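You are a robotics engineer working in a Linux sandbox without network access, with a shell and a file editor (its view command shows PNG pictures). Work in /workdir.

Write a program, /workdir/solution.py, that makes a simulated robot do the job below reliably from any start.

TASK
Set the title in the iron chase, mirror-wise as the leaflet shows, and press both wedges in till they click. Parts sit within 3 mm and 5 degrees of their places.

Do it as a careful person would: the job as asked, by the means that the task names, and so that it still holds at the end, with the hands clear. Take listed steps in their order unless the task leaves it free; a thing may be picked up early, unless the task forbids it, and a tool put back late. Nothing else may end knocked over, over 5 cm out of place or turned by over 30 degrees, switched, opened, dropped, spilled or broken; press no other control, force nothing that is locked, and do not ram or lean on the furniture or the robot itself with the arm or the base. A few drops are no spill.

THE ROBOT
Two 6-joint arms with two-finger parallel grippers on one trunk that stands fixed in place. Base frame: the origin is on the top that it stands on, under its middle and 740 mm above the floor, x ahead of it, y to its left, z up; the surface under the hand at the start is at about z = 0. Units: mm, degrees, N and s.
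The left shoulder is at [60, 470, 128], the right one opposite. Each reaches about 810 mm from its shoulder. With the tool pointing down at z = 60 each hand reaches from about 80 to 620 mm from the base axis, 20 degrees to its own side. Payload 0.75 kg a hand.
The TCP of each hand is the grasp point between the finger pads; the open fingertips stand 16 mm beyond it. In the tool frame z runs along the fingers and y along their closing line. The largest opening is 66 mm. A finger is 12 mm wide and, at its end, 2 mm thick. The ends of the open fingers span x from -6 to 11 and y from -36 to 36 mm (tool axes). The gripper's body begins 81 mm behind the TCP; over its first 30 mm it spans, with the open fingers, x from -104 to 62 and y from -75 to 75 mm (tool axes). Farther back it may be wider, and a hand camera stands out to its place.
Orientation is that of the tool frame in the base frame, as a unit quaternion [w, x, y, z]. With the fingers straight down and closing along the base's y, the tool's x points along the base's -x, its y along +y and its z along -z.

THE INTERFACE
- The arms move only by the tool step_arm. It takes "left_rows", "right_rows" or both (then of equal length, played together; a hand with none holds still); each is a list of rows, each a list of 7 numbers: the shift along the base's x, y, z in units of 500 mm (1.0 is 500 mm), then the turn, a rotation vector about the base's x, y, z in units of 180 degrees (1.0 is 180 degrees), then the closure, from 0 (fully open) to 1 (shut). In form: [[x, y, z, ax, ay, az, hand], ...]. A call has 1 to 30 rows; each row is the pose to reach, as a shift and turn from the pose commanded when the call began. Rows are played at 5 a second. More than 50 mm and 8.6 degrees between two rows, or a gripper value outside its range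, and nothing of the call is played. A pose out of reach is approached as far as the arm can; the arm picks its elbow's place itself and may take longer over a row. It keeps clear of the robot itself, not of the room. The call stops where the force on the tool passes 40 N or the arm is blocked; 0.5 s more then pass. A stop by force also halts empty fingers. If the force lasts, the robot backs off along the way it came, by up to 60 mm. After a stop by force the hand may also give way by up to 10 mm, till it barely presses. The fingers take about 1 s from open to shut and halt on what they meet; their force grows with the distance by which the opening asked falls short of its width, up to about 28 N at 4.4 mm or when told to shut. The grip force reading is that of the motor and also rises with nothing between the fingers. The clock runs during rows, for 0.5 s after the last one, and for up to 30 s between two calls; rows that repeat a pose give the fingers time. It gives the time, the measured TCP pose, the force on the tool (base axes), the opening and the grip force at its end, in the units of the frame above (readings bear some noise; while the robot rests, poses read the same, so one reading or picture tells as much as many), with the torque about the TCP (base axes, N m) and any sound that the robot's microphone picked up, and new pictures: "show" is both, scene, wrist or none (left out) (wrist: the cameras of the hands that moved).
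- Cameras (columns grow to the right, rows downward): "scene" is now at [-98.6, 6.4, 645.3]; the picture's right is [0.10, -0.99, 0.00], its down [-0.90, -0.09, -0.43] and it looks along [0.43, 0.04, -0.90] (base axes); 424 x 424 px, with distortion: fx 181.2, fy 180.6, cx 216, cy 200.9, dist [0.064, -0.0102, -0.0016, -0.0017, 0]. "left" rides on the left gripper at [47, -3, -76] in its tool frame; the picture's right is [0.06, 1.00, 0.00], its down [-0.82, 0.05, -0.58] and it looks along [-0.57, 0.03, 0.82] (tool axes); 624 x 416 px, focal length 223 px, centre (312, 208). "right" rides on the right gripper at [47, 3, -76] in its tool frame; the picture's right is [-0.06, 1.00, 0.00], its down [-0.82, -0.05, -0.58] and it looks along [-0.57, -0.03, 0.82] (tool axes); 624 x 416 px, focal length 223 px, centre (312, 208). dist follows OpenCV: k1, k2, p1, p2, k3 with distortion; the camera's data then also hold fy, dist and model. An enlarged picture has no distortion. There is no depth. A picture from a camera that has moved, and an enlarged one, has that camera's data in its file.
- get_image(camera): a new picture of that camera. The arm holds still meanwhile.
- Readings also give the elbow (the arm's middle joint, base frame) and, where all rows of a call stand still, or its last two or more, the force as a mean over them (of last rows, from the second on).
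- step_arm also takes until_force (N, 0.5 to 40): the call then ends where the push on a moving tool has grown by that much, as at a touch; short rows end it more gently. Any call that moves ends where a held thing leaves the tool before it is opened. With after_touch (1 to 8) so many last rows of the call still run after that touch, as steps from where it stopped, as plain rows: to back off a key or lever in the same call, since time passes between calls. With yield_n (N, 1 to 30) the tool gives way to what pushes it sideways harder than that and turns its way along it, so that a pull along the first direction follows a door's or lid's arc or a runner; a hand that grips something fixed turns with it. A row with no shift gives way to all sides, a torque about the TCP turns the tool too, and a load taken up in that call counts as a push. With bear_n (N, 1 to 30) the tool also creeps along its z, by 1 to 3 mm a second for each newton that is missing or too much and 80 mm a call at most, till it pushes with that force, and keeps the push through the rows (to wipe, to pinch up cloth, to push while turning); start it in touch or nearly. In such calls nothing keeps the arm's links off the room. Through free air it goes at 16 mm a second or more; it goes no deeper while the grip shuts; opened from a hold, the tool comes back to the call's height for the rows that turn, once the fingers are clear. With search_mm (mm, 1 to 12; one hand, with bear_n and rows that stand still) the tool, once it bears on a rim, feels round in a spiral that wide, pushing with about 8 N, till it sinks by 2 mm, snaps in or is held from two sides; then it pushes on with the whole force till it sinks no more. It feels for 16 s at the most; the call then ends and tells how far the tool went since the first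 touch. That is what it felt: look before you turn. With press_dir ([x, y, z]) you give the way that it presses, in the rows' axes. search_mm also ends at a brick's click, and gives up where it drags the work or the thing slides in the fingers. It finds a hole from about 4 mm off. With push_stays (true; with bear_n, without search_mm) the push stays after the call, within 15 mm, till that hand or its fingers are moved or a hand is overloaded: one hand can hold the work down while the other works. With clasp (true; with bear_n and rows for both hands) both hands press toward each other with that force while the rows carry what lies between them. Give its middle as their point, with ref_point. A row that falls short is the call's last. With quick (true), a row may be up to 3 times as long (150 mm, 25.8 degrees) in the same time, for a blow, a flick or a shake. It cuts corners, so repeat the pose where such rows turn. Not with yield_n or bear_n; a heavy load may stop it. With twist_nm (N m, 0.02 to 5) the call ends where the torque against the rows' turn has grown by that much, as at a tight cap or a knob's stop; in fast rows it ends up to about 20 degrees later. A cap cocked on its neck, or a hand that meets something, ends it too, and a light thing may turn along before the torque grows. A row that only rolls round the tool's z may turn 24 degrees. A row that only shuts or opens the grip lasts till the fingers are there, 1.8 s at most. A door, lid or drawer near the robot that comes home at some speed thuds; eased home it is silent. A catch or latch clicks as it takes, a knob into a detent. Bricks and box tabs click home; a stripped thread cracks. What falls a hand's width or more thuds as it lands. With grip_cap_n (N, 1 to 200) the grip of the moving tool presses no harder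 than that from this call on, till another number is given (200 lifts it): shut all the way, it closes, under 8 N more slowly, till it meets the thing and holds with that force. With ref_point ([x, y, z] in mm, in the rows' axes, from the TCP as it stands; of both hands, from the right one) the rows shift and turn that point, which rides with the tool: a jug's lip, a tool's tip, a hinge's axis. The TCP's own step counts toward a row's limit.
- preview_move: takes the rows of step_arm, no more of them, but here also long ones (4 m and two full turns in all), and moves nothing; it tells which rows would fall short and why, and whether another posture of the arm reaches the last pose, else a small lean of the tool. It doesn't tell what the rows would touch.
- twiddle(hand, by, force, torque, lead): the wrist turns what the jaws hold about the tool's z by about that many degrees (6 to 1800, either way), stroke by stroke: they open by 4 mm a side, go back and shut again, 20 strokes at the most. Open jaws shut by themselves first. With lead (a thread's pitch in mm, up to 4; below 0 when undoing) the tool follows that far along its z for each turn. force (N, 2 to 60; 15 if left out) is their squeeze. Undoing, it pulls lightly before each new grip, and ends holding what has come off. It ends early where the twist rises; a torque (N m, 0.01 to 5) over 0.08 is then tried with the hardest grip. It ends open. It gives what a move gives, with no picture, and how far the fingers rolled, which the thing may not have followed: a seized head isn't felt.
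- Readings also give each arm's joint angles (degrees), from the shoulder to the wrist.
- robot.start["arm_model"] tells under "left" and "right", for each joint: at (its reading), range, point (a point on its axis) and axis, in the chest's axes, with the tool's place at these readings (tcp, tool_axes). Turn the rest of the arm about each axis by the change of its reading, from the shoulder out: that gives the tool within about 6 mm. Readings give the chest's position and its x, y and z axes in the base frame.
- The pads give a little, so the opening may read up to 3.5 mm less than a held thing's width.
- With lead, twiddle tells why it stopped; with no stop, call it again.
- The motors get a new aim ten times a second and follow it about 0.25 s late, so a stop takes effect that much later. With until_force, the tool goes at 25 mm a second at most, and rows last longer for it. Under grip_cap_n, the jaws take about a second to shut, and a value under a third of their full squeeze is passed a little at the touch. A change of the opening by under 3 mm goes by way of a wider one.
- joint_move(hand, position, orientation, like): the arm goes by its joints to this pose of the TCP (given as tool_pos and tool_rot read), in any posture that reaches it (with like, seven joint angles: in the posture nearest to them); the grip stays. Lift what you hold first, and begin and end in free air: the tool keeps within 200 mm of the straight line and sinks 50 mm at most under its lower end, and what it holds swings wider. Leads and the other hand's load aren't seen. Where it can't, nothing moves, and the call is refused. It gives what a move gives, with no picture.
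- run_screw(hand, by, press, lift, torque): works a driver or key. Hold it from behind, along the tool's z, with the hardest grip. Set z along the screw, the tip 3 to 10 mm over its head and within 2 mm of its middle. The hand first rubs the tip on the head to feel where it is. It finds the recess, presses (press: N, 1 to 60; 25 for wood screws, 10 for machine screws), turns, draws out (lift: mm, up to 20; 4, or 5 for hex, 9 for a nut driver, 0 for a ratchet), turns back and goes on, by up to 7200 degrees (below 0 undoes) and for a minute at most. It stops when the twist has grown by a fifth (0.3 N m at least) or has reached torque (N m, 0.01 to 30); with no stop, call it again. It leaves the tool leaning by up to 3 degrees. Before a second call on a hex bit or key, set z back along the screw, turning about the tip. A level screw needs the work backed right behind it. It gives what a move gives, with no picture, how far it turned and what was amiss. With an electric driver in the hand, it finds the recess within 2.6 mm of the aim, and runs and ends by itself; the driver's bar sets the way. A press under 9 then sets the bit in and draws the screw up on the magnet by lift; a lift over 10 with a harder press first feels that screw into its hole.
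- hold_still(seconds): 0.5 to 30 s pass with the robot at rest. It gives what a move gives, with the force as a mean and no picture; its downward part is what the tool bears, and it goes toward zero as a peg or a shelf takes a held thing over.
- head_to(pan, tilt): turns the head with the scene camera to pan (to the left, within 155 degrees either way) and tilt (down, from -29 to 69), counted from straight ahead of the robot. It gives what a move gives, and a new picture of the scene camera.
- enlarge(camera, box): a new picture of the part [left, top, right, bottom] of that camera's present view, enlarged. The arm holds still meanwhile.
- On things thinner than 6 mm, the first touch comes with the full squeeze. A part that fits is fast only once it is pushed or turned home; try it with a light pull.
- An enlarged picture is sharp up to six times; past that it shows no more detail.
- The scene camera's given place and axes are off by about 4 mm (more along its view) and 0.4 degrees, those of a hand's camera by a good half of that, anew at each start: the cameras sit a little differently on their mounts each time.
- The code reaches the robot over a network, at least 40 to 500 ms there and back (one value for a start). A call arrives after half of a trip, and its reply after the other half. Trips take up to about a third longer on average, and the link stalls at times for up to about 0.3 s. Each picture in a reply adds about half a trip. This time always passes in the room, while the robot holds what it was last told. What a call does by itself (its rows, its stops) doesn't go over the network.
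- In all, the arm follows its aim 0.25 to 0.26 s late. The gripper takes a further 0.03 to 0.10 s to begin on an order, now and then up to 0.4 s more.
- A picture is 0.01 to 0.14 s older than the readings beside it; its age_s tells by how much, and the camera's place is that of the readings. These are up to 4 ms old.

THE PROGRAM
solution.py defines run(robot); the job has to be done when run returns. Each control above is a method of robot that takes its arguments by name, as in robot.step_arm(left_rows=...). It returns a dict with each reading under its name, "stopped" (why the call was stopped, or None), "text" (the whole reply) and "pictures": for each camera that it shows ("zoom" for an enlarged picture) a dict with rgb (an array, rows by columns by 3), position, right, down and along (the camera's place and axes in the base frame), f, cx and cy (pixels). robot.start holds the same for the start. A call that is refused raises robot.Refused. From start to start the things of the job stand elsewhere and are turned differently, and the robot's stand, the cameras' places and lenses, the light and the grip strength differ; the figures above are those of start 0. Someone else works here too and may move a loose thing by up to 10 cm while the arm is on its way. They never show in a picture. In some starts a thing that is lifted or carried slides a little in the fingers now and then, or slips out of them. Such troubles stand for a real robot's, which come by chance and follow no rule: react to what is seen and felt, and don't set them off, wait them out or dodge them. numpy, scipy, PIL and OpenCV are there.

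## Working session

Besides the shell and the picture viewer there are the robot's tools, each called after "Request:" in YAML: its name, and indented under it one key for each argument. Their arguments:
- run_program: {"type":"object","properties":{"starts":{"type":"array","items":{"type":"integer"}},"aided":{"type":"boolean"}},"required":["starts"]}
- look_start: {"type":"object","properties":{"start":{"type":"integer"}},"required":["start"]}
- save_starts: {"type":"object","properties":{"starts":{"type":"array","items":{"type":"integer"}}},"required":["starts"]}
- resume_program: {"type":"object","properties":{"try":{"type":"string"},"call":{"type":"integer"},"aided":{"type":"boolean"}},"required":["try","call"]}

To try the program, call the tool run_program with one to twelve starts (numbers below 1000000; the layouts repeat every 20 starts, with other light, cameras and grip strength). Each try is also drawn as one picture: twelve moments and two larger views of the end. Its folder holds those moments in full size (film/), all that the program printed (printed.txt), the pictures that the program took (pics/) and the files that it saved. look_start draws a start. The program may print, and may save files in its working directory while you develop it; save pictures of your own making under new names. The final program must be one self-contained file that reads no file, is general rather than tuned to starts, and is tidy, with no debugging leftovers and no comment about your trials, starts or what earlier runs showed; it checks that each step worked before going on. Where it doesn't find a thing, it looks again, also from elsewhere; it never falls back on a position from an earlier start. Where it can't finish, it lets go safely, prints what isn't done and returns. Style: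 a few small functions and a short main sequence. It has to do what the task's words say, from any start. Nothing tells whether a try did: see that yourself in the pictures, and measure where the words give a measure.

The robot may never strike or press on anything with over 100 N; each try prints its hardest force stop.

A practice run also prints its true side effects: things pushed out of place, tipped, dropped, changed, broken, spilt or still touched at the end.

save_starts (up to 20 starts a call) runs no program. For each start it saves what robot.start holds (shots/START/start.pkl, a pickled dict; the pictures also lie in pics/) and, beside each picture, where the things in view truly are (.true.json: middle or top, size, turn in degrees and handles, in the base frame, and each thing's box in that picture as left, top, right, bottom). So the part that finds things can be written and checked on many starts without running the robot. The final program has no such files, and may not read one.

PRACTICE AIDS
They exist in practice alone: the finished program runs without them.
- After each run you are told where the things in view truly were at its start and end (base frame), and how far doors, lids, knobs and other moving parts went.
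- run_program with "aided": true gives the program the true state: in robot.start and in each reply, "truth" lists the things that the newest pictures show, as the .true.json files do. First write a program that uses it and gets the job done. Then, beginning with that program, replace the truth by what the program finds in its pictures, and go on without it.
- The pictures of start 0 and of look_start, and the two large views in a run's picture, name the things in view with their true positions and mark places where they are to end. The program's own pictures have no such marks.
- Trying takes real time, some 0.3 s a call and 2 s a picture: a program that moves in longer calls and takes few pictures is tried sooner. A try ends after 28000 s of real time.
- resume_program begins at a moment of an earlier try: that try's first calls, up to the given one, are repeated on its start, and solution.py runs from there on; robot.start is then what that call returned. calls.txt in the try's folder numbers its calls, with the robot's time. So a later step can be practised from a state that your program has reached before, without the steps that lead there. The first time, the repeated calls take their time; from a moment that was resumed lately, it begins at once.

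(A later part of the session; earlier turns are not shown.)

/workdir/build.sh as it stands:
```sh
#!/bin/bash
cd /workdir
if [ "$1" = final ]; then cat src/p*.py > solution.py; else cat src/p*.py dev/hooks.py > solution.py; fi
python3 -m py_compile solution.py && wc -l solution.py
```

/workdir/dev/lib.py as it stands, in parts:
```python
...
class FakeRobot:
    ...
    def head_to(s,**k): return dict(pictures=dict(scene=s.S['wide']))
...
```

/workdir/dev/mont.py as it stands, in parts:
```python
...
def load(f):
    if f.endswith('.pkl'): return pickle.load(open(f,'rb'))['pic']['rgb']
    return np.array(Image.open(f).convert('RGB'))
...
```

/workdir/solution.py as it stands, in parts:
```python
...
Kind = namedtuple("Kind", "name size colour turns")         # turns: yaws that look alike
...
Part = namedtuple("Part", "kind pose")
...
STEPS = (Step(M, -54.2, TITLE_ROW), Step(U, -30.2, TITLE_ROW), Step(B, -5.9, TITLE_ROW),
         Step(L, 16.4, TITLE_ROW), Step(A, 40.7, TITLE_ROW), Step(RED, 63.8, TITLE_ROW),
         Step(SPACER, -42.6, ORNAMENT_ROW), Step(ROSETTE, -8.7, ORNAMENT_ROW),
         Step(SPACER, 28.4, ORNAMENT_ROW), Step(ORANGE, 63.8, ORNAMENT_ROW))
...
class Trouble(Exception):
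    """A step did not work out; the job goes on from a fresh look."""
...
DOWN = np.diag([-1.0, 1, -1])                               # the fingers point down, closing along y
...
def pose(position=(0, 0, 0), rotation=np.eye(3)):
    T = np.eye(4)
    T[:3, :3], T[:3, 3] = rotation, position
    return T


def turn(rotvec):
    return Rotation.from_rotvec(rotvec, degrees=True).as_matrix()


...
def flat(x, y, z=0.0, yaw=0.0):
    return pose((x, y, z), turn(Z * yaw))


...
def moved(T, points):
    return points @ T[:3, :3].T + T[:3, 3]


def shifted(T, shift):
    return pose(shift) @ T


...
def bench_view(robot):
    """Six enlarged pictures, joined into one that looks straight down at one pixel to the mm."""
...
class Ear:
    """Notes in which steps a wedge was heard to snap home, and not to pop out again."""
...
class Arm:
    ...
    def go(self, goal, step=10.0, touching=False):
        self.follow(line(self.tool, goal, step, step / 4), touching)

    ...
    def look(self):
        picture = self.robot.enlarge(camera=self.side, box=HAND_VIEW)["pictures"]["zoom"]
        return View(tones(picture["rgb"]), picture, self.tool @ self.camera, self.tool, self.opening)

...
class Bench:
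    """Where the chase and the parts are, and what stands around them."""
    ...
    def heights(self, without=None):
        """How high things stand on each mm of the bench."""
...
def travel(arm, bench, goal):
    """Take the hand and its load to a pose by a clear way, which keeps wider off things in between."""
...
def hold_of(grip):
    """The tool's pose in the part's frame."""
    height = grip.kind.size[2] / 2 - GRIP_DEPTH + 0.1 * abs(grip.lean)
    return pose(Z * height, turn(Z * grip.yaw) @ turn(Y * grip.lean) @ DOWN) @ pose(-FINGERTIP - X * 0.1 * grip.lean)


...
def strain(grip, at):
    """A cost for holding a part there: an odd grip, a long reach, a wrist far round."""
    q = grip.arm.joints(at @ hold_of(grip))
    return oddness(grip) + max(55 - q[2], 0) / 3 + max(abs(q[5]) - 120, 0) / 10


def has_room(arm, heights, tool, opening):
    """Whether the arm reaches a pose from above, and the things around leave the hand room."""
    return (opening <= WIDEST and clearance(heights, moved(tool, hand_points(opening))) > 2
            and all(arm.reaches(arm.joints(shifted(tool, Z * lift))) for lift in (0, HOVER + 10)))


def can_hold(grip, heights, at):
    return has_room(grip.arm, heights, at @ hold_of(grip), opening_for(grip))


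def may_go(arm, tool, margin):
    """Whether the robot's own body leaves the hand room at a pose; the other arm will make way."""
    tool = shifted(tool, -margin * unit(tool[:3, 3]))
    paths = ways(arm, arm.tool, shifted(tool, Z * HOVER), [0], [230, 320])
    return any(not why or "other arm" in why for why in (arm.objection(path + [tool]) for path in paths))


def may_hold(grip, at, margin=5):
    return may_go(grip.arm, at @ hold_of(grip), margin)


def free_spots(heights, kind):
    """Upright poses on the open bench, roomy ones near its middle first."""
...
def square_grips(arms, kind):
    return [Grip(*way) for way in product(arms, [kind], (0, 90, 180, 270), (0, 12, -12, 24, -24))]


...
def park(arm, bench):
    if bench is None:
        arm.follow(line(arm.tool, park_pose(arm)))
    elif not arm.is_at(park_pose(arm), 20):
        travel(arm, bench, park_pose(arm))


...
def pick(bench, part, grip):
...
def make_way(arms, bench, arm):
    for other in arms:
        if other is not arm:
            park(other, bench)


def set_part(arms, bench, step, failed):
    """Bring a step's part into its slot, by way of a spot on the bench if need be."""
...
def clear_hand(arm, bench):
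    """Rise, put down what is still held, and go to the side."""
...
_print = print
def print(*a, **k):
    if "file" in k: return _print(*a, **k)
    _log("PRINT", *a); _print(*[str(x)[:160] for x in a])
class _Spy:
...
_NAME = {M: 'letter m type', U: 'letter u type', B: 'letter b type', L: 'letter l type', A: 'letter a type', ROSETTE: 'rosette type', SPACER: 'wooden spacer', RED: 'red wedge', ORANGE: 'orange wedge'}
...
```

```bash
cd /workdir
cat > dev/exp_drop.py <<'E'

def _exp(robot):
    ear, failed = Ear(), Counter()
    arms = [Arm(robot, side, ear) for side in ("left", "right")]
    rng = np.random.default_rng(int(abs(robot.start["head pan, tilt"][0] * 1000 + robot.start["head pan, tilt"][1] * 10)))
    for arm in arms: clear_hand(arm, None)
    bench = Bench(bench_view(robot)); n = rng.integers(1, 4)
    for step in STEPS[:n]:
        try: set_part(arms, bench, step, failed)
        except Trouble as t:
            print(t)
            for arm in arms: clear_hand(arm, bench)
            break
    dropped = []
    for k in range(6):
      try:
        order = [bench.loose[i] for i in rng.permutation(len(bench.loose))]
        for part in order:
            if any(part.kind == d for d in dropped): continue
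            h = bench.heights(without=part)
            gs = sorted((strain(g, part.pose), i, g) for i, g in enumerate(square_grips(arms, part.kind)) if can_hold(g, h, part.pose))
            grip = next((g for c, _, g in gs[:3] if c < 20 and may_hold(g, part.pose)), None)
            if grip: break
        else: break
        arm = grip.arm; make_way(arms, bench, arm); pick(bench, part, grip); dropped.append(part.kind)
        h = bench.heights(); spots = list(free_spots(h, part.kind))[::8]
        for _ in range(200):
            if k < 3: p = moved(bench.chase, np.array([rng.uniform(-95, 95) if k == 0 else rng.uniform(30, 95) * (-1) ** k, rng.uniform(-62, 62), rng.uniform(55, 75)])); tilt = rng.normal(0, 10)
            else: p = spots[rng.integers(min(len(spots), 60))][:3, 3] + Z * 35; tilt = rng.choice([-1, 1]) * rng.uniform(48, 56)
            T = pose(p, turn(Z * rng.uniform(0, 360)) @ turn(Y * tilt) @ DOWN) @ pose(-arm.load.pose[:3, 3])
            if k >= 3 and abs(tilt - grip.lean) < 45 and abs(tilt + grip.lean) < 45: continue
            if has_room(arm, h, T, 45) and may_go(arm, T, 10): break
        else: raise Trouble("no place")
        travel(arm, bench, T); load = arm.load; arm.load = None; arm.grip(55); arm.go(shifted(arm.tool, Z * 30))
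        for a in arms: park(a, bench)
        scene = bench_view(robot); sv = _S["surveys"] - 1
        c = [t for t in _S["truth"] if t["name"] == _NAME[part.kind]]
        r = robot.head_to(pan=0, tilt=60); c = [t for t in r["truth"] if t["name"] == _NAME[part.kind]]
        true = min(c, key=lambda t: np.linalg.norm(np.array(t["centre"]) - p)); tc = np.array(true["centre"])
        at = flat(*(tc + np.r_[rng.normal(0, 3, 2), 0])[:2], 30 if tc[2] > 16 else 12, rng.uniform(0, 90))
        bench.loose.append(Part(part.kind, flat(*tc)))
        up = shifted(at, Z * 30); h = bench.heights()
        gs = sorted((strain(g, up), i, g) for i, g in enumerate(square_grips(arms, part.kind)) if has_room(g.arm, h, up @ hold_of(g), 66))
        g = next(g for _, _, g in gs if may_hold(g, up)); arm = g.arm
        arm.grip(66); travel(arm, bench, shifted(at @ hold_of(g), Z * 55)); v = arm.look()
        _pk.dump(dict(rgb=_S["pic"]["rgb"], lens={a: _S["pic"][a] for a in ("f", "cx", "cy")}, camera=v.camera, tool=v.tool, opening=v.opening, kind=part.kind.name, true=true, at=at, survey=sv,
                      chase=bench.chase, set=[(STEPS.index(s), q.pose) for s, q in bench.set.items()], loose=[(q.kind.name, q.pose) for q in bench.loose[:-1]], k=k), open("stray%d.pkl" % k, "wb"))
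        bench.loose[-1] = Part(Kind("x", (45, 45, 40), "", (0,)), flat(*tc)); dropped.append(bench.loose[-1].kind)
      except (Trouble, StopIteration, ValueError) as t:
        print("exp", k, repr(t))
        for arm in arms: clear_hand(arm, bench)
def run(robot):
    try: _exp(_Spy(robot))
    except Exception: _print(_tb.format_exc()[-500:])
E
./build.sh; cat dev/exp_drop.py >> solution.py; python3 -m py_compile solution.py; grep -o '"name": "letter b type"[^}]*' shots/0/pics/000_scene.true.json | head -2;  python3 -c "
import json;print([t for t in json.load(open('shots/0/pics/000_scene.true.json'))['things'] if 'wedge' in t['name']][0])"
```

```text
1301 solution.py
"name": "letter b type", "centre": [405.0, -217.0, 12.0], "size": [23.0, 30.0, 23.0], "yaw": -53.0, "tilt": 0, "foot_top_z": [0.0, 23.0], "box": [274, 159, 284, 169]
{'name': 'red wedge', 'centre': [291.0, 125.0, 11.0], 'size': [16.0, 30.0, 22.0], 'yaw': 5.0, 'tilt': 0, 'foot_top_z': [0.0, 22.0], 'box': [192, 175, 200, 181]}
```

Request:
run_program:
  starts: [40,41,42,43,45,47,52,54]
  aided: true

```text
start 40: the program ran to its end; ended at 414 s after 399 calls; force stops 0; side effects: none; picture: runs/026_start40/film.png
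truly, at the start (base frame, mm): iron chase middle [301.0, 1.0, 9.0], turned -178.0 degrees; letter m type middle [206.0, -116.0, 12.0], turned 74.0 degrees; letter u type middle [103.0, 127.0, 12.0], turned -96.0 degrees; letter b type middle [405.0, -217.0, 12.0], turned -53.0 degrees; letter l type middle [172.0, 89.0, 12.0], turned -72.0 degrees; letter a type middle [311.0, 399.0, 12.0], turned -150.0 degrees; rosette type middle [148.0, 17.0, 12.0], turned -90.0 degrees; wooden spacer middle [321.0, 187.0, 10.0], turned -51.0 degrees; wooden spacer middle [284.0, -178.0, 10.0], turned -70.0 degrees; red wedge middle [291.0, 125.0, 11.0], turned 5.0 degrees; orange wedge middle [464.0, 317.0, 11.0], turned 173.0 degrees; title leaflet middle [476.0, 41.0, 147.0], turned -90.0 degrees; red handle middle [305.0, -275.0, 45.0], turned -90.0 degrees; blue handle middle [235.0, -275.0, 45.0], turned -90.0 degrees; green handle middle [375.0, -275.0, 45.0], turned -90.0 degrees; yellow handle middle [235.0, -340.0, 45.0], turned -90.0 degrees
truly, at the end (base frame, mm): iron chase middle [301.0, 1.0, 9.0], turned -178.0 degrees; letter m type middle [359.0, -21.0, 20.0], turned -178.0 degrees; letter u type middle [332.0, -22.0, 20.0], turned -178.0 degrees; letter b type middle [308.0, -23.0, 20.0], turned -178.0 degrees; letter l type middle [194.0, -115.0, 12.0], turned -65.0 degrees; letter a type middle [308.0, 25.0, 26.0], turned -180.0 degrees; rosette type middle [263.0, -162.0, 11.0], turned -169.0 degrees; wooden spacer middle [286.0, 262.0, 10.0], turned -48.0 degrees; wooden spacer middle [199.0, 161.0, 10.0], turned 64.0 degrees; red wedge middle [356.0, 36.0, 23.0], turned -100.0 degrees; orange wedge middle [464.0, 317.0, 11.0], turned 173.0 degrees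; blue handle middle [235.0, -275.0, 45.0], turned -90.0 degrees; red handle middle [305.0, -275.0, 45.0], turned -90.0 degrees; green handle middle [375.0, -275.0, 45.0], turned -90.0 degrees; yellow handle middle [235.0, -340.0, 45.0], turned -90.0 degrees; white handle middle [335.0, -340.0, 45.0], turned -90.0 degrees

start 41: the program ran to its end; ended at 436 s after 376 calls; force stops 0; side effects: none; picture: runs/026_start41/film.png
truly, at the start (base frame, mm): iron chase middle [218.0, -41.0, 9.0], turned 1.0 degrees; letter m type middle [397.0, -263.0, 12.0], turned 84.0 degrees; letter u type middle [114.0, 240.0, 12.0], turned 91.0 degrees; letter b type middle [414.0, -208.0, 12.0], turned -17.0 degrees; letter l type middle [290.0, 320.0, 12.0], turned -150.0 degrees; letter a type middle [131.0, 151.0, 12.0], turned -157.0 degrees; rosette type middle [259.0, -180.0, 12.0], turned -176.0 degrees; wooden spacer middle [317.0, 72.0, 10.0], turned 86.0 degrees; wooden spacer middle [56.0, -230.0, 10.0], turned -82.0 degrees; red wedge middle [325.0, -166.0, 11.0], turned -162.0 degrees; orange wedge middle [250.0, 178.0, 11.0], turned 132.0 degrees; title leaflet middle [445.0, 70.0, 147.0], turned -91.0 degrees; green handle middle [375.0, -325.0, 45.0], turned -90.0 degrees; red handle middle [305.0, -325.0, 45.0], turned -90.0 degrees; blue handle middle [235.0, -325.0, 45.0], turned -90.0 degrees; white handle middle [335.0, -390.0, 45.0], turned -90.0 degrees
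truly, at the end (base frame, mm): iron chase middle [218.0, -41.0, 9.0], turned 1.0 degrees; letter m type middle [161.0, -18.0, 20.0], turned 1.0 degrees; letter u type middle [188.0, -18.0, 20.0], turned 1.0 degrees; letter b type middle [143.0, -179.0, 15.0], turned -180.0 degrees; letter l type middle [343.0, -73.0, 15.0], turned 163.0 degrees; letter a type middle [247.0, 72.0, 14.0], turned -102.0 degrees; rosette type middle [236.0, -217.0, 11.0], turned -115.0 degrees; wooden spacer middle [164.0, -36.0, 39.0], turned -71.0 degrees; wooden spacer middle [56.0, -230.0, 10.0], turned -82.0 degrees; red wedge middle [325.0, -166.0, 11.0], turned -162.0 degrees; orange wedge middle [230.0, -21.0, 19.0], turned 66.0 degrees; blue handle middle [235.0, -325.0, 45.0], turned -90.0 degrees; red handle middle [305.0, -325.0, 45.0], turned -90.0 degrees; green handle middle [375.0, -325.0, 45.0], turned -90.0 degrees; yellow handle middle [235.0, -390.0, 45.0], turned -90.0 degrees; white handle middle [335.0, -390.0, 45.0], turned -90.0 degrees

start 42: the program ran to its end; ended at 438 s after 323 calls; force stops 0; side effects: none; picture: runs/026_start42/film.png
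truly, at the start (base frame, mm): iron chase middle [232.0, 26.0, 9.0], turned -145.0 degrees; letter m type middle [151.0, -213.0, 12.0], turned -4.0 degrees; letter u type middle [218.0, 200.0, 12.0], turned 114.0 degrees; letter b type middle [380.0, 132.0, 12.0], turned -20.0 degrees; letter l type middle [286.0, 169.0, 12.0], turned 37.0 degrees; letter a type middle [380.0, -8.0, 12.0], turned 104.0 degrees; rosette type middle [299.0, -202.0, 12.0], turned -41.0 degrees; wooden spacer middle [247.0, 337.0, 10.0], turned -44.0 degrees; wooden spacer middle [278.0, -131.0, 10.0], turned -51.0 degrees; red wedge middle [337.0, -102.0, 11.0], turned -59.0 degrees; orange wedge middle [308.0, 269.0, 11.0], turned 102.0 degrees; title leaflet middle [482.0, 0.0, 147.0], turned -90.0 degrees; green handle middle [375.0, -325.0, 45.0], turned -90.0 degrees; red handle middle [305.0, -325.0, 45.0], turned -90.0 degrees; blue handle middle [235.0, -325.0, 45.0], turned -90.0 degrees; white handle middle [335.0, -390.0, 45.0], turned -90.0 degrees
truly, at the end (base frame, mm): iron chase middle [232.0, 26.0, 9.0], turned -145.0 degrees; letter m type middle [290.0, 38.0, 20.0], turned -145.0 degrees; letter u type middle [152.0, 150.0, 13.0], turned -36.0 degrees; letter b type middle [380.0, 132.0, 12.0], turned -20.0 degrees; letter l type middle [363.0, 109.0, 12.0], turned 51.0 degrees; letter a type middle [380.0, -8.0, 12.0], turned 104.0 degrees; rosette type middle [154.0, -215.0, 11.0], turned -4.0 degrees; wooden spacer middle [247.0, 337.0, 10.0], turned -44.0 degrees; wooden spacer middle [149.0, -106.0, 11.0], turned -18.0 degrees; red wedge middle [293.0, -60.0, 15.0], turned -115.0 degrees; orange wedge middle [198.0, -83.0, 11.0], turned -61.0 degrees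; blue handle middle [235.0, -325.0, 45.0], turned -90.0 degrees; red handle middle [305.0, -325.0, 45.0], turned -90.0 degrees; title leaflet middle [485.0, 0.0, 147.0], turned -91.0 degrees; yellow handle middle [235.0, -390.0, 45.0], turned -90.0 degrees; white handle middle [335.0, -390.0, 45.0], turned -90.0 degrees

start 43: the program ran to its end; ended at 453 s after 428 calls; force stops 0; side effects: none; picture: runs/026_start43/film.png
truly, at the start (base frame, mm): iron chase middle [311.0, 13.0, 9.0], turned 96.0 degrees; letter m type middle [132.0, -142.0, 12.0], turned 107.0 degrees; letter u type middle [266.0, 266.0, 12.0], turned 156.0 degrees; letter b type middle [130.0, -278.0, 12.0], turned -94.0 degrees; letter l type middle [46.0, 209.0, 12.0], turned -103.0 degrees; letter a type middle [174.0, -38.0, 12.0], turned -105.0 degrees; rosette type middle [375.0, -279.0, 12.0], turned 61.0 degrees; wooden spacer middle [246.0, 202.0, 10.0], turned -134.0 degrees; wooden spacer middle [212.0, -144.0, 10.0], turned -43.0 degrees; red wedge middle [78.0, -213.0, 11.0], turned 147.0 degrees; orange wedge middle [223.0, 98.0, 11.0], turned -179.0 degrees; title leaflet middle [488.0, 26.0, 147.0], turned -90.0 degrees; red handle middle [305.0, -325.0, 45.0], turned -90.0 degrees; green handle middle [375.0, -325.0, 45.0], turned -90.0 degrees; blue handle middle [235.0, -325.0, 45.0], turned -90.0 degrees; white handle middle [335.0, -390.0, 45.0], turned -90.0 degrees
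truly, at the end (base frame, mm): iron chase middle [311.0, 13.0, 9.0], turned 96.0 degrees; letter m type middle [293.0, -46.0, 20.0], turned 97.0 degrees; letter u type middle [290.0, -19.0, 20.0], turned 97.0 degrees; letter b type middle [288.0, 6.0, 20.0], turned 97.0 degrees; letter l type middle [315.0, -128.0, 12.0], turned 119.0 degrees; letter a type middle [237.0, -15.0, 14.0], turned -166.0 degrees; rosette type middle [130.0, -155.0, 11.0], turned -125.0 degrees; wooden spacer middle [246.0, 202.0, 10.0], turned -134.0 degrees; wooden spacer middle [341.0, -34.0, 28.0], turned -161.0 degrees; red wedge middle [173.0, 64.0, 8.0], turned -8.0 degrees; orange wedge middle [308.0, 95.0, 29.0], turned -45.0 degrees; red handle middle [305.0, -325.0, 45.0], turned -90.0 degrees; green handle middle [375.0, -325.0, 45.0], turned -90.0 degrees; title leaflet middle [489.0, 25.0, 147.0], turned -90.0 degrees; blue handle middle [235.0, -325.0, 45.0], turned -90.0 degrees; white handle middle [335.0, -390.0, 45.0], turned -90.0 degrees

start 45: the program ran to its end; ended at 564 s after 421 calls; force stops 0; side effects: none; picture: runs/026_start45/film.png
truly, at the start (base frame, mm): iron chase middle [308.0, -10.0, 9.0], turned -90.0 degrees; letter m type middle [288.0, -251.0, 12.0], turned -78.0 degrees; letter u type middle [349.0, 189.0, 12.0], turned 176.0 degrees; letter b type middle [185.0, -241.0, 12.0], turned -99.0 degrees; letter l type middle [335.0, 341.0, 12.0], turned 15.0 degrees; letter a type middle [260.0, 142.0, 12.0], turned -71.0 degrees; rosette type middle [280.0, -173.0, 12.0], turned -24.0 degrees; wooden spacer middle [251.0, 302.0, 10.0], turned -17.0 degrees; wooden spacer middle [130.0, -96.0, 10.0], turned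 -51.0 degrees; red wedge middle [351.0, -158.0, 11.0], turned -43.0 degrees; orange wedge middle [219.0, -27.0, 11.0], turned -60.0 degrees; title leaflet middle [482.0, 0.0, 147.0], turned -90.0 degrees; red handle middle [305.0, -325.0, 45.0], turned -90.0 degrees; blue handle middle [235.0, -325.0, 45.0], turned -90.0 degrees; green handle middle [375.0, -325.0, 45.0], turned -90.0 degrees; yellow handle middle [235.0, -390.0, 45.0], turned -90.0 degrees
truly, at the end (base frame, mm): iron chase middle [308.0, -10.0, 9.0], turned -90.0 degrees; letter m type middle [332.0, 48.0, 20.0], turned -90.0 degrees; letter u type middle [332.0, 20.0, 20.0], turned -90.0 degrees; letter b type middle [399.0, -70.0, 15.0], turned 94.0 degrees; letter l type middle [279.0, -46.0, 22.0], turned -1.0 degrees; letter a type middle [260.0, 142.0, 12.0], turned -71.0 degrees; rosette type middle [248.0, -186.0, 11.0], turned 74.0 degrees; wooden spacer middle [251.0, 302.0, 10.0], turned -17.0 degrees; wooden spacer middle [172.0, -77.0, 11.0], turned -73.0 degrees; red wedge middle [283.0, 7.0, 25.0], turned -101.0 degrees; orange wedge middle [173.0, 30.0, 11.0], turned 122.0 degrees; yellow handle middle [235.0, -390.0, 45.0], turned -90.0 degrees; white handle middle [335.0, -390.0, 45.0], turned -90.0 degrees; blue handle middle [235.0, -325.0, 45.0], turned -90.0 degrees; red handle middle [305.0, -325.0, 45.0], turned -90.0 degrees; ferrule middle [225.0, -460.0, 7.0], turned -90.0 degrees

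start 47: the program ran to its end; ended at 336 s after 239 calls; force stops 0; side effects: none; picture: runs/026_start47/film.png
truly, at the start (base frame, mm): iron chase middle [288.0, 99.0, 9.0], turned -93.0 degrees; letter m type middle [321.0, -125.0, 12.0], turned -18.0 degrees; letter u type middle [322.0, 324.0, 12.0], turned 169.0 degrees; letter b type middle [176.0, 180.0, 12.0], turned -27.0 degrees; letter l type middle [313.0, 391.0, 12.0], turned -62.0 degrees; letter a type middle [330.0, -30.0, 12.0], turned -24.0 degrees; rosette type middle [161.0, -35.0, 12.0], turned -6.0 degrees; wooden spacer middle [239.0, 277.0, 10.0], turned 119.0 degrees; wooden spacer middle [58.0, -89.0, 10.0], turned -59.0 degrees; red wedge middle [389.0, 98.0, 11.0], turned -121.0 degrees; orange wedge middle [307.0, 247.0, 11.0], turned -21.0 degrees; title leaflet middle [482.0, 100.0, 147.0], turned -90.0 degrees; red handle middle [305.0, -225.0, 45.0], turned -90.0 degrees; blue handle middle [235.0, -225.0, 45.0], turned -90.0 degrees; green handle middle [375.0, -225.0, 45.0], turned -90.0 degrees; white handle middle [335.0, -290.0, 45.0], turned -90.0 degrees
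truly, at the end (base frame, mm): iron chase middle [288.0, 99.0, 9.0], turned -93.0 degrees; letter m type middle [315.0, 151.0, 20.0], turned -93.0 degrees; letter u type middle [398.0, 215.0, 15.0], turned -99.0 degrees; letter b type middle [313.0, 234.0, 12.0], turned -168.0 degrees; letter l type middle [305.0, 39.0, 24.0], turned -172.0 degrees; letter a type middle [330.0, -30.0, 12.0], turned -24.0 degrees; rosette type middle [161.0, -35.0, 12.0], turned -6.0 degrees; wooden spacer middle [157.0, 117.0, 11.0], turned -136.0 degrees; wooden spacer middle [58.0, -89.0, 10.0], turned -59.0 degrees; red wedge middle [389.0, 98.0, 11.0], turned -121.0 degrees; orange wedge middle [305.0, 266.0, 11.0], turned -12.0 degrees; iron tool stand middle [310.0, -470.0, 17.0], turned -90.0 degrees; ferrule middle [225.0, -415.0, 7.0], turned -90.0 degrees; ferrule middle [225.0, -470.0, 7.0], turned -90.0 degrees; tool leaflet middle [481.0, -470.0, 147.0], turned -90.0 degrees; ferrule middle [225.0, -360.0, 7.0], turned -90.0 degrees
exp 3 Trouble('no clear way for the left arm')
^^^^^^^^^^^^^
  File "solution.py", line 1352, in _exp
    for arm in arms: clear_hand(arm, bench)
                     ~~~~~~~~~~^^^^^^^^^^^^
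  File "solution.py", line 1178, in clear_hand
    park(arm, bench)
    ~~~~^^^^^^^^^^^^
  File "solution.py", line 999, in park
    travel(arm, bench, park_pose(arm))
    ~~~~~~^^^^^^^^^^^^^^^^^^^^^^^^^^^^
  File "solution.py", line 877, in travel
    raise Trouble(f"no clear way for the {arm.side} arm")
<run_path>.Trouble: no clear way for the left arm

start 52: the program ran to its end; ended at 575 s after 403 calls; force stops 0; side effects: none; picture: runs/026_start52/film.png
truly, at the start (base frame, mm): iron chase middle [321.0, -2.0, 9.0], turned -89.0 degrees; letter m type middle [199.0, -91.0, 12.0], turned -94.0 degrees; letter u type middle [492.0, 271.0, 12.0], turned 130.0 degrees; letter b type middle [270.0, -121.0, 12.0], turned -87.0 degrees; letter l type middle [189.0, 131.0, 12.0], turned -44.0 degrees; letter a type middle [364.0, 179.0, 12.0], turned 145.0 degrees; rosette type middle [164.0, -210.0, 12.0], turned -52.0 degrees; wooden spacer middle [252.0, 276.0, 10.0], turned 114.0 degrees; wooden spacer middle [166.0, 19.0, 10.0], turned -82.0 degrees; red wedge middle [276.0, -230.0, 11.0], turned -31.0 degrees; orange wedge middle [352.0, 241.0, 11.0], turned 55.0 degrees; title leaflet middle [469.0, -34.0, 147.0], turned -92.0 degrees; green handle middle [375.0, -325.0, 45.0], turned -90.0 degrees; red handle middle [305.0, -325.0, 45.0], turned -90.0 degrees; blue handle middle [235.0, -325.0, 45.0], turned -90.0 degrees; white handle middle [335.0, -390.0, 45.0], turned -90.0 degrees
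truly, at the end (base frame, mm): iron chase middle [321.0, -2.0, 9.0], turned -89.0 degrees; letter m type middle [344.0, 56.0, 20.0], turned -89.0 degrees; letter u type middle [344.0, 29.0, 20.0], turned -89.0 degrees; letter b type middle [246.0, 111.0, 12.0], turned -131.0 degrees; letter l type middle [189.0, 131.0, 12.0], turned -44.0 degrees; letter a type middle [141.0, -47.0, 12.0], turned -74.0 degrees; rosette type middle [355.0, -104.0, 11.0], turned -111.0 degrees; wooden spacer middle [252.0, 276.0, 10.0], turned 114.0 degrees; wooden spacer middle [295.0, 54.0, 28.0], turned 158.0 degrees; red wedge middle [240.0, -122.0, 8.0], turned -99.0 degrees; orange wedge middle [229.0, -52.0, 11.0], turned -158.0 degrees; yellow handle middle [235.0, -390.0, 45.0], turned -90.0 degrees; white handle middle [335.0, -390.0, 45.0], turned -90.0 degrees; title leaflet middle [469.0, -34.0, 147.0], turned -92.0 degrees; ferrule middle [225.0, -460.0, 7.0], turned -90.0 degrees; red handle middle [305.0, -325.0, 45.0], turned -90.0 degrees

start 54: the program ran to its end; ended at 497 s after 352 calls; force stops 0; side effects: none; picture: runs/026_start54/film.png
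truly, at the start (base frame, mm): iron chase middle [320.0, 7.0, 9.0], turned -100.0 degrees; letter m type middle [286.0, -173.0, 12.0], turned 154.0 degrees; letter u type middle [294.0, 264.0, 12.0], turned -174.0 degrees; letter b type middle [112.0, -154.0, 12.0], turned -147.0 degrees; letter l type middle [244.0, 243.0, 12.0], turned -102.0 degrees; letter a type middle [120.0, 156.0, 12.0], turned -153.0 degrees; rosette type middle [350.0, -278.0, 12.0], turned -33.0 degrees; wooden spacer middle [167.0, 93.0, 10.0], turned -169.0 degrees; wooden spacer middle [113.0, -27.0, 10.0], turned 143.0 degrees; red wedge middle [201.0, -174.0, 11.0], turned -134.0 degrees; orange wedge middle [357.0, 136.0, 11.0], turned -107.0 degrees; title leaflet middle [481.0, -6.0, 147.0], turned -90.0 degrees; green handle middle [375.0, -325.0, 45.0], turned -90.0 degrees; red handle middle [305.0, -325.0, 45.0], turned -90.0 degrees; blue handle middle [235.0, -325.0, 45.0], turned -90.0 degrees; white handle middle [335.0, -390.0, 45.0], turned -90.0 degrees
truly, at the end (base frame, mm): iron chase middle [320.0, 7.0, 9.0], turned -100.0 degrees; letter m type middle [353.0, 60.0, 20.0], turned -100.0 degrees; letter u type middle [349.0, 33.0, 20.0], turned -100.0 degrees; letter b type middle [346.0, 10.0, 20.0], turned -100.0 degrees; letter l type middle [406.0, 29.0, 12.0], turned 161.0 degrees; letter a type middle [210.0, 110.0, 14.0], turned 114.0 degrees; rosette type middle [350.0, -278.0, 12.0], turned -33.0 degrees; wooden spacer middle [254.0, -9.0, 24.0], turned 168.0 degrees; wooden spacer middle [113.0, -27.0, 10.0], turned 143.0 degrees; red wedge middle [170.0, -84.0, 8.0], turned -88.0 degrees; orange wedge middle [270.0, 113.0, 8.0], turned -73.0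 degrees; blue handle middle [235.0, -325.0, 45.0], turned -90.0 degrees; red handle middle [305.0, -325.0, 45.0], turned -90.0 degrees; title leaflet middle [486.0, -7.0, 147.0], turned -91.0 degrees; yellow handle middle [235.0, -390.0, 45.0], turned -90.0 degrees; ferrule middle [225.0, -460.0, 7.0], turned -90.0 degrees
exp 1 StopIteration()
```

```bash
cd /workdir; ./build.sh; wc -l src/*.py
```

```text
1301 solution.py
  139 src/p1_base.py
  248 src/p2_edges.py
  200 src/p3_find.py
  204 src/p4_arm.py
  196 src/p5_plan.py
  222 src/p6_job.py
 1209 total
```

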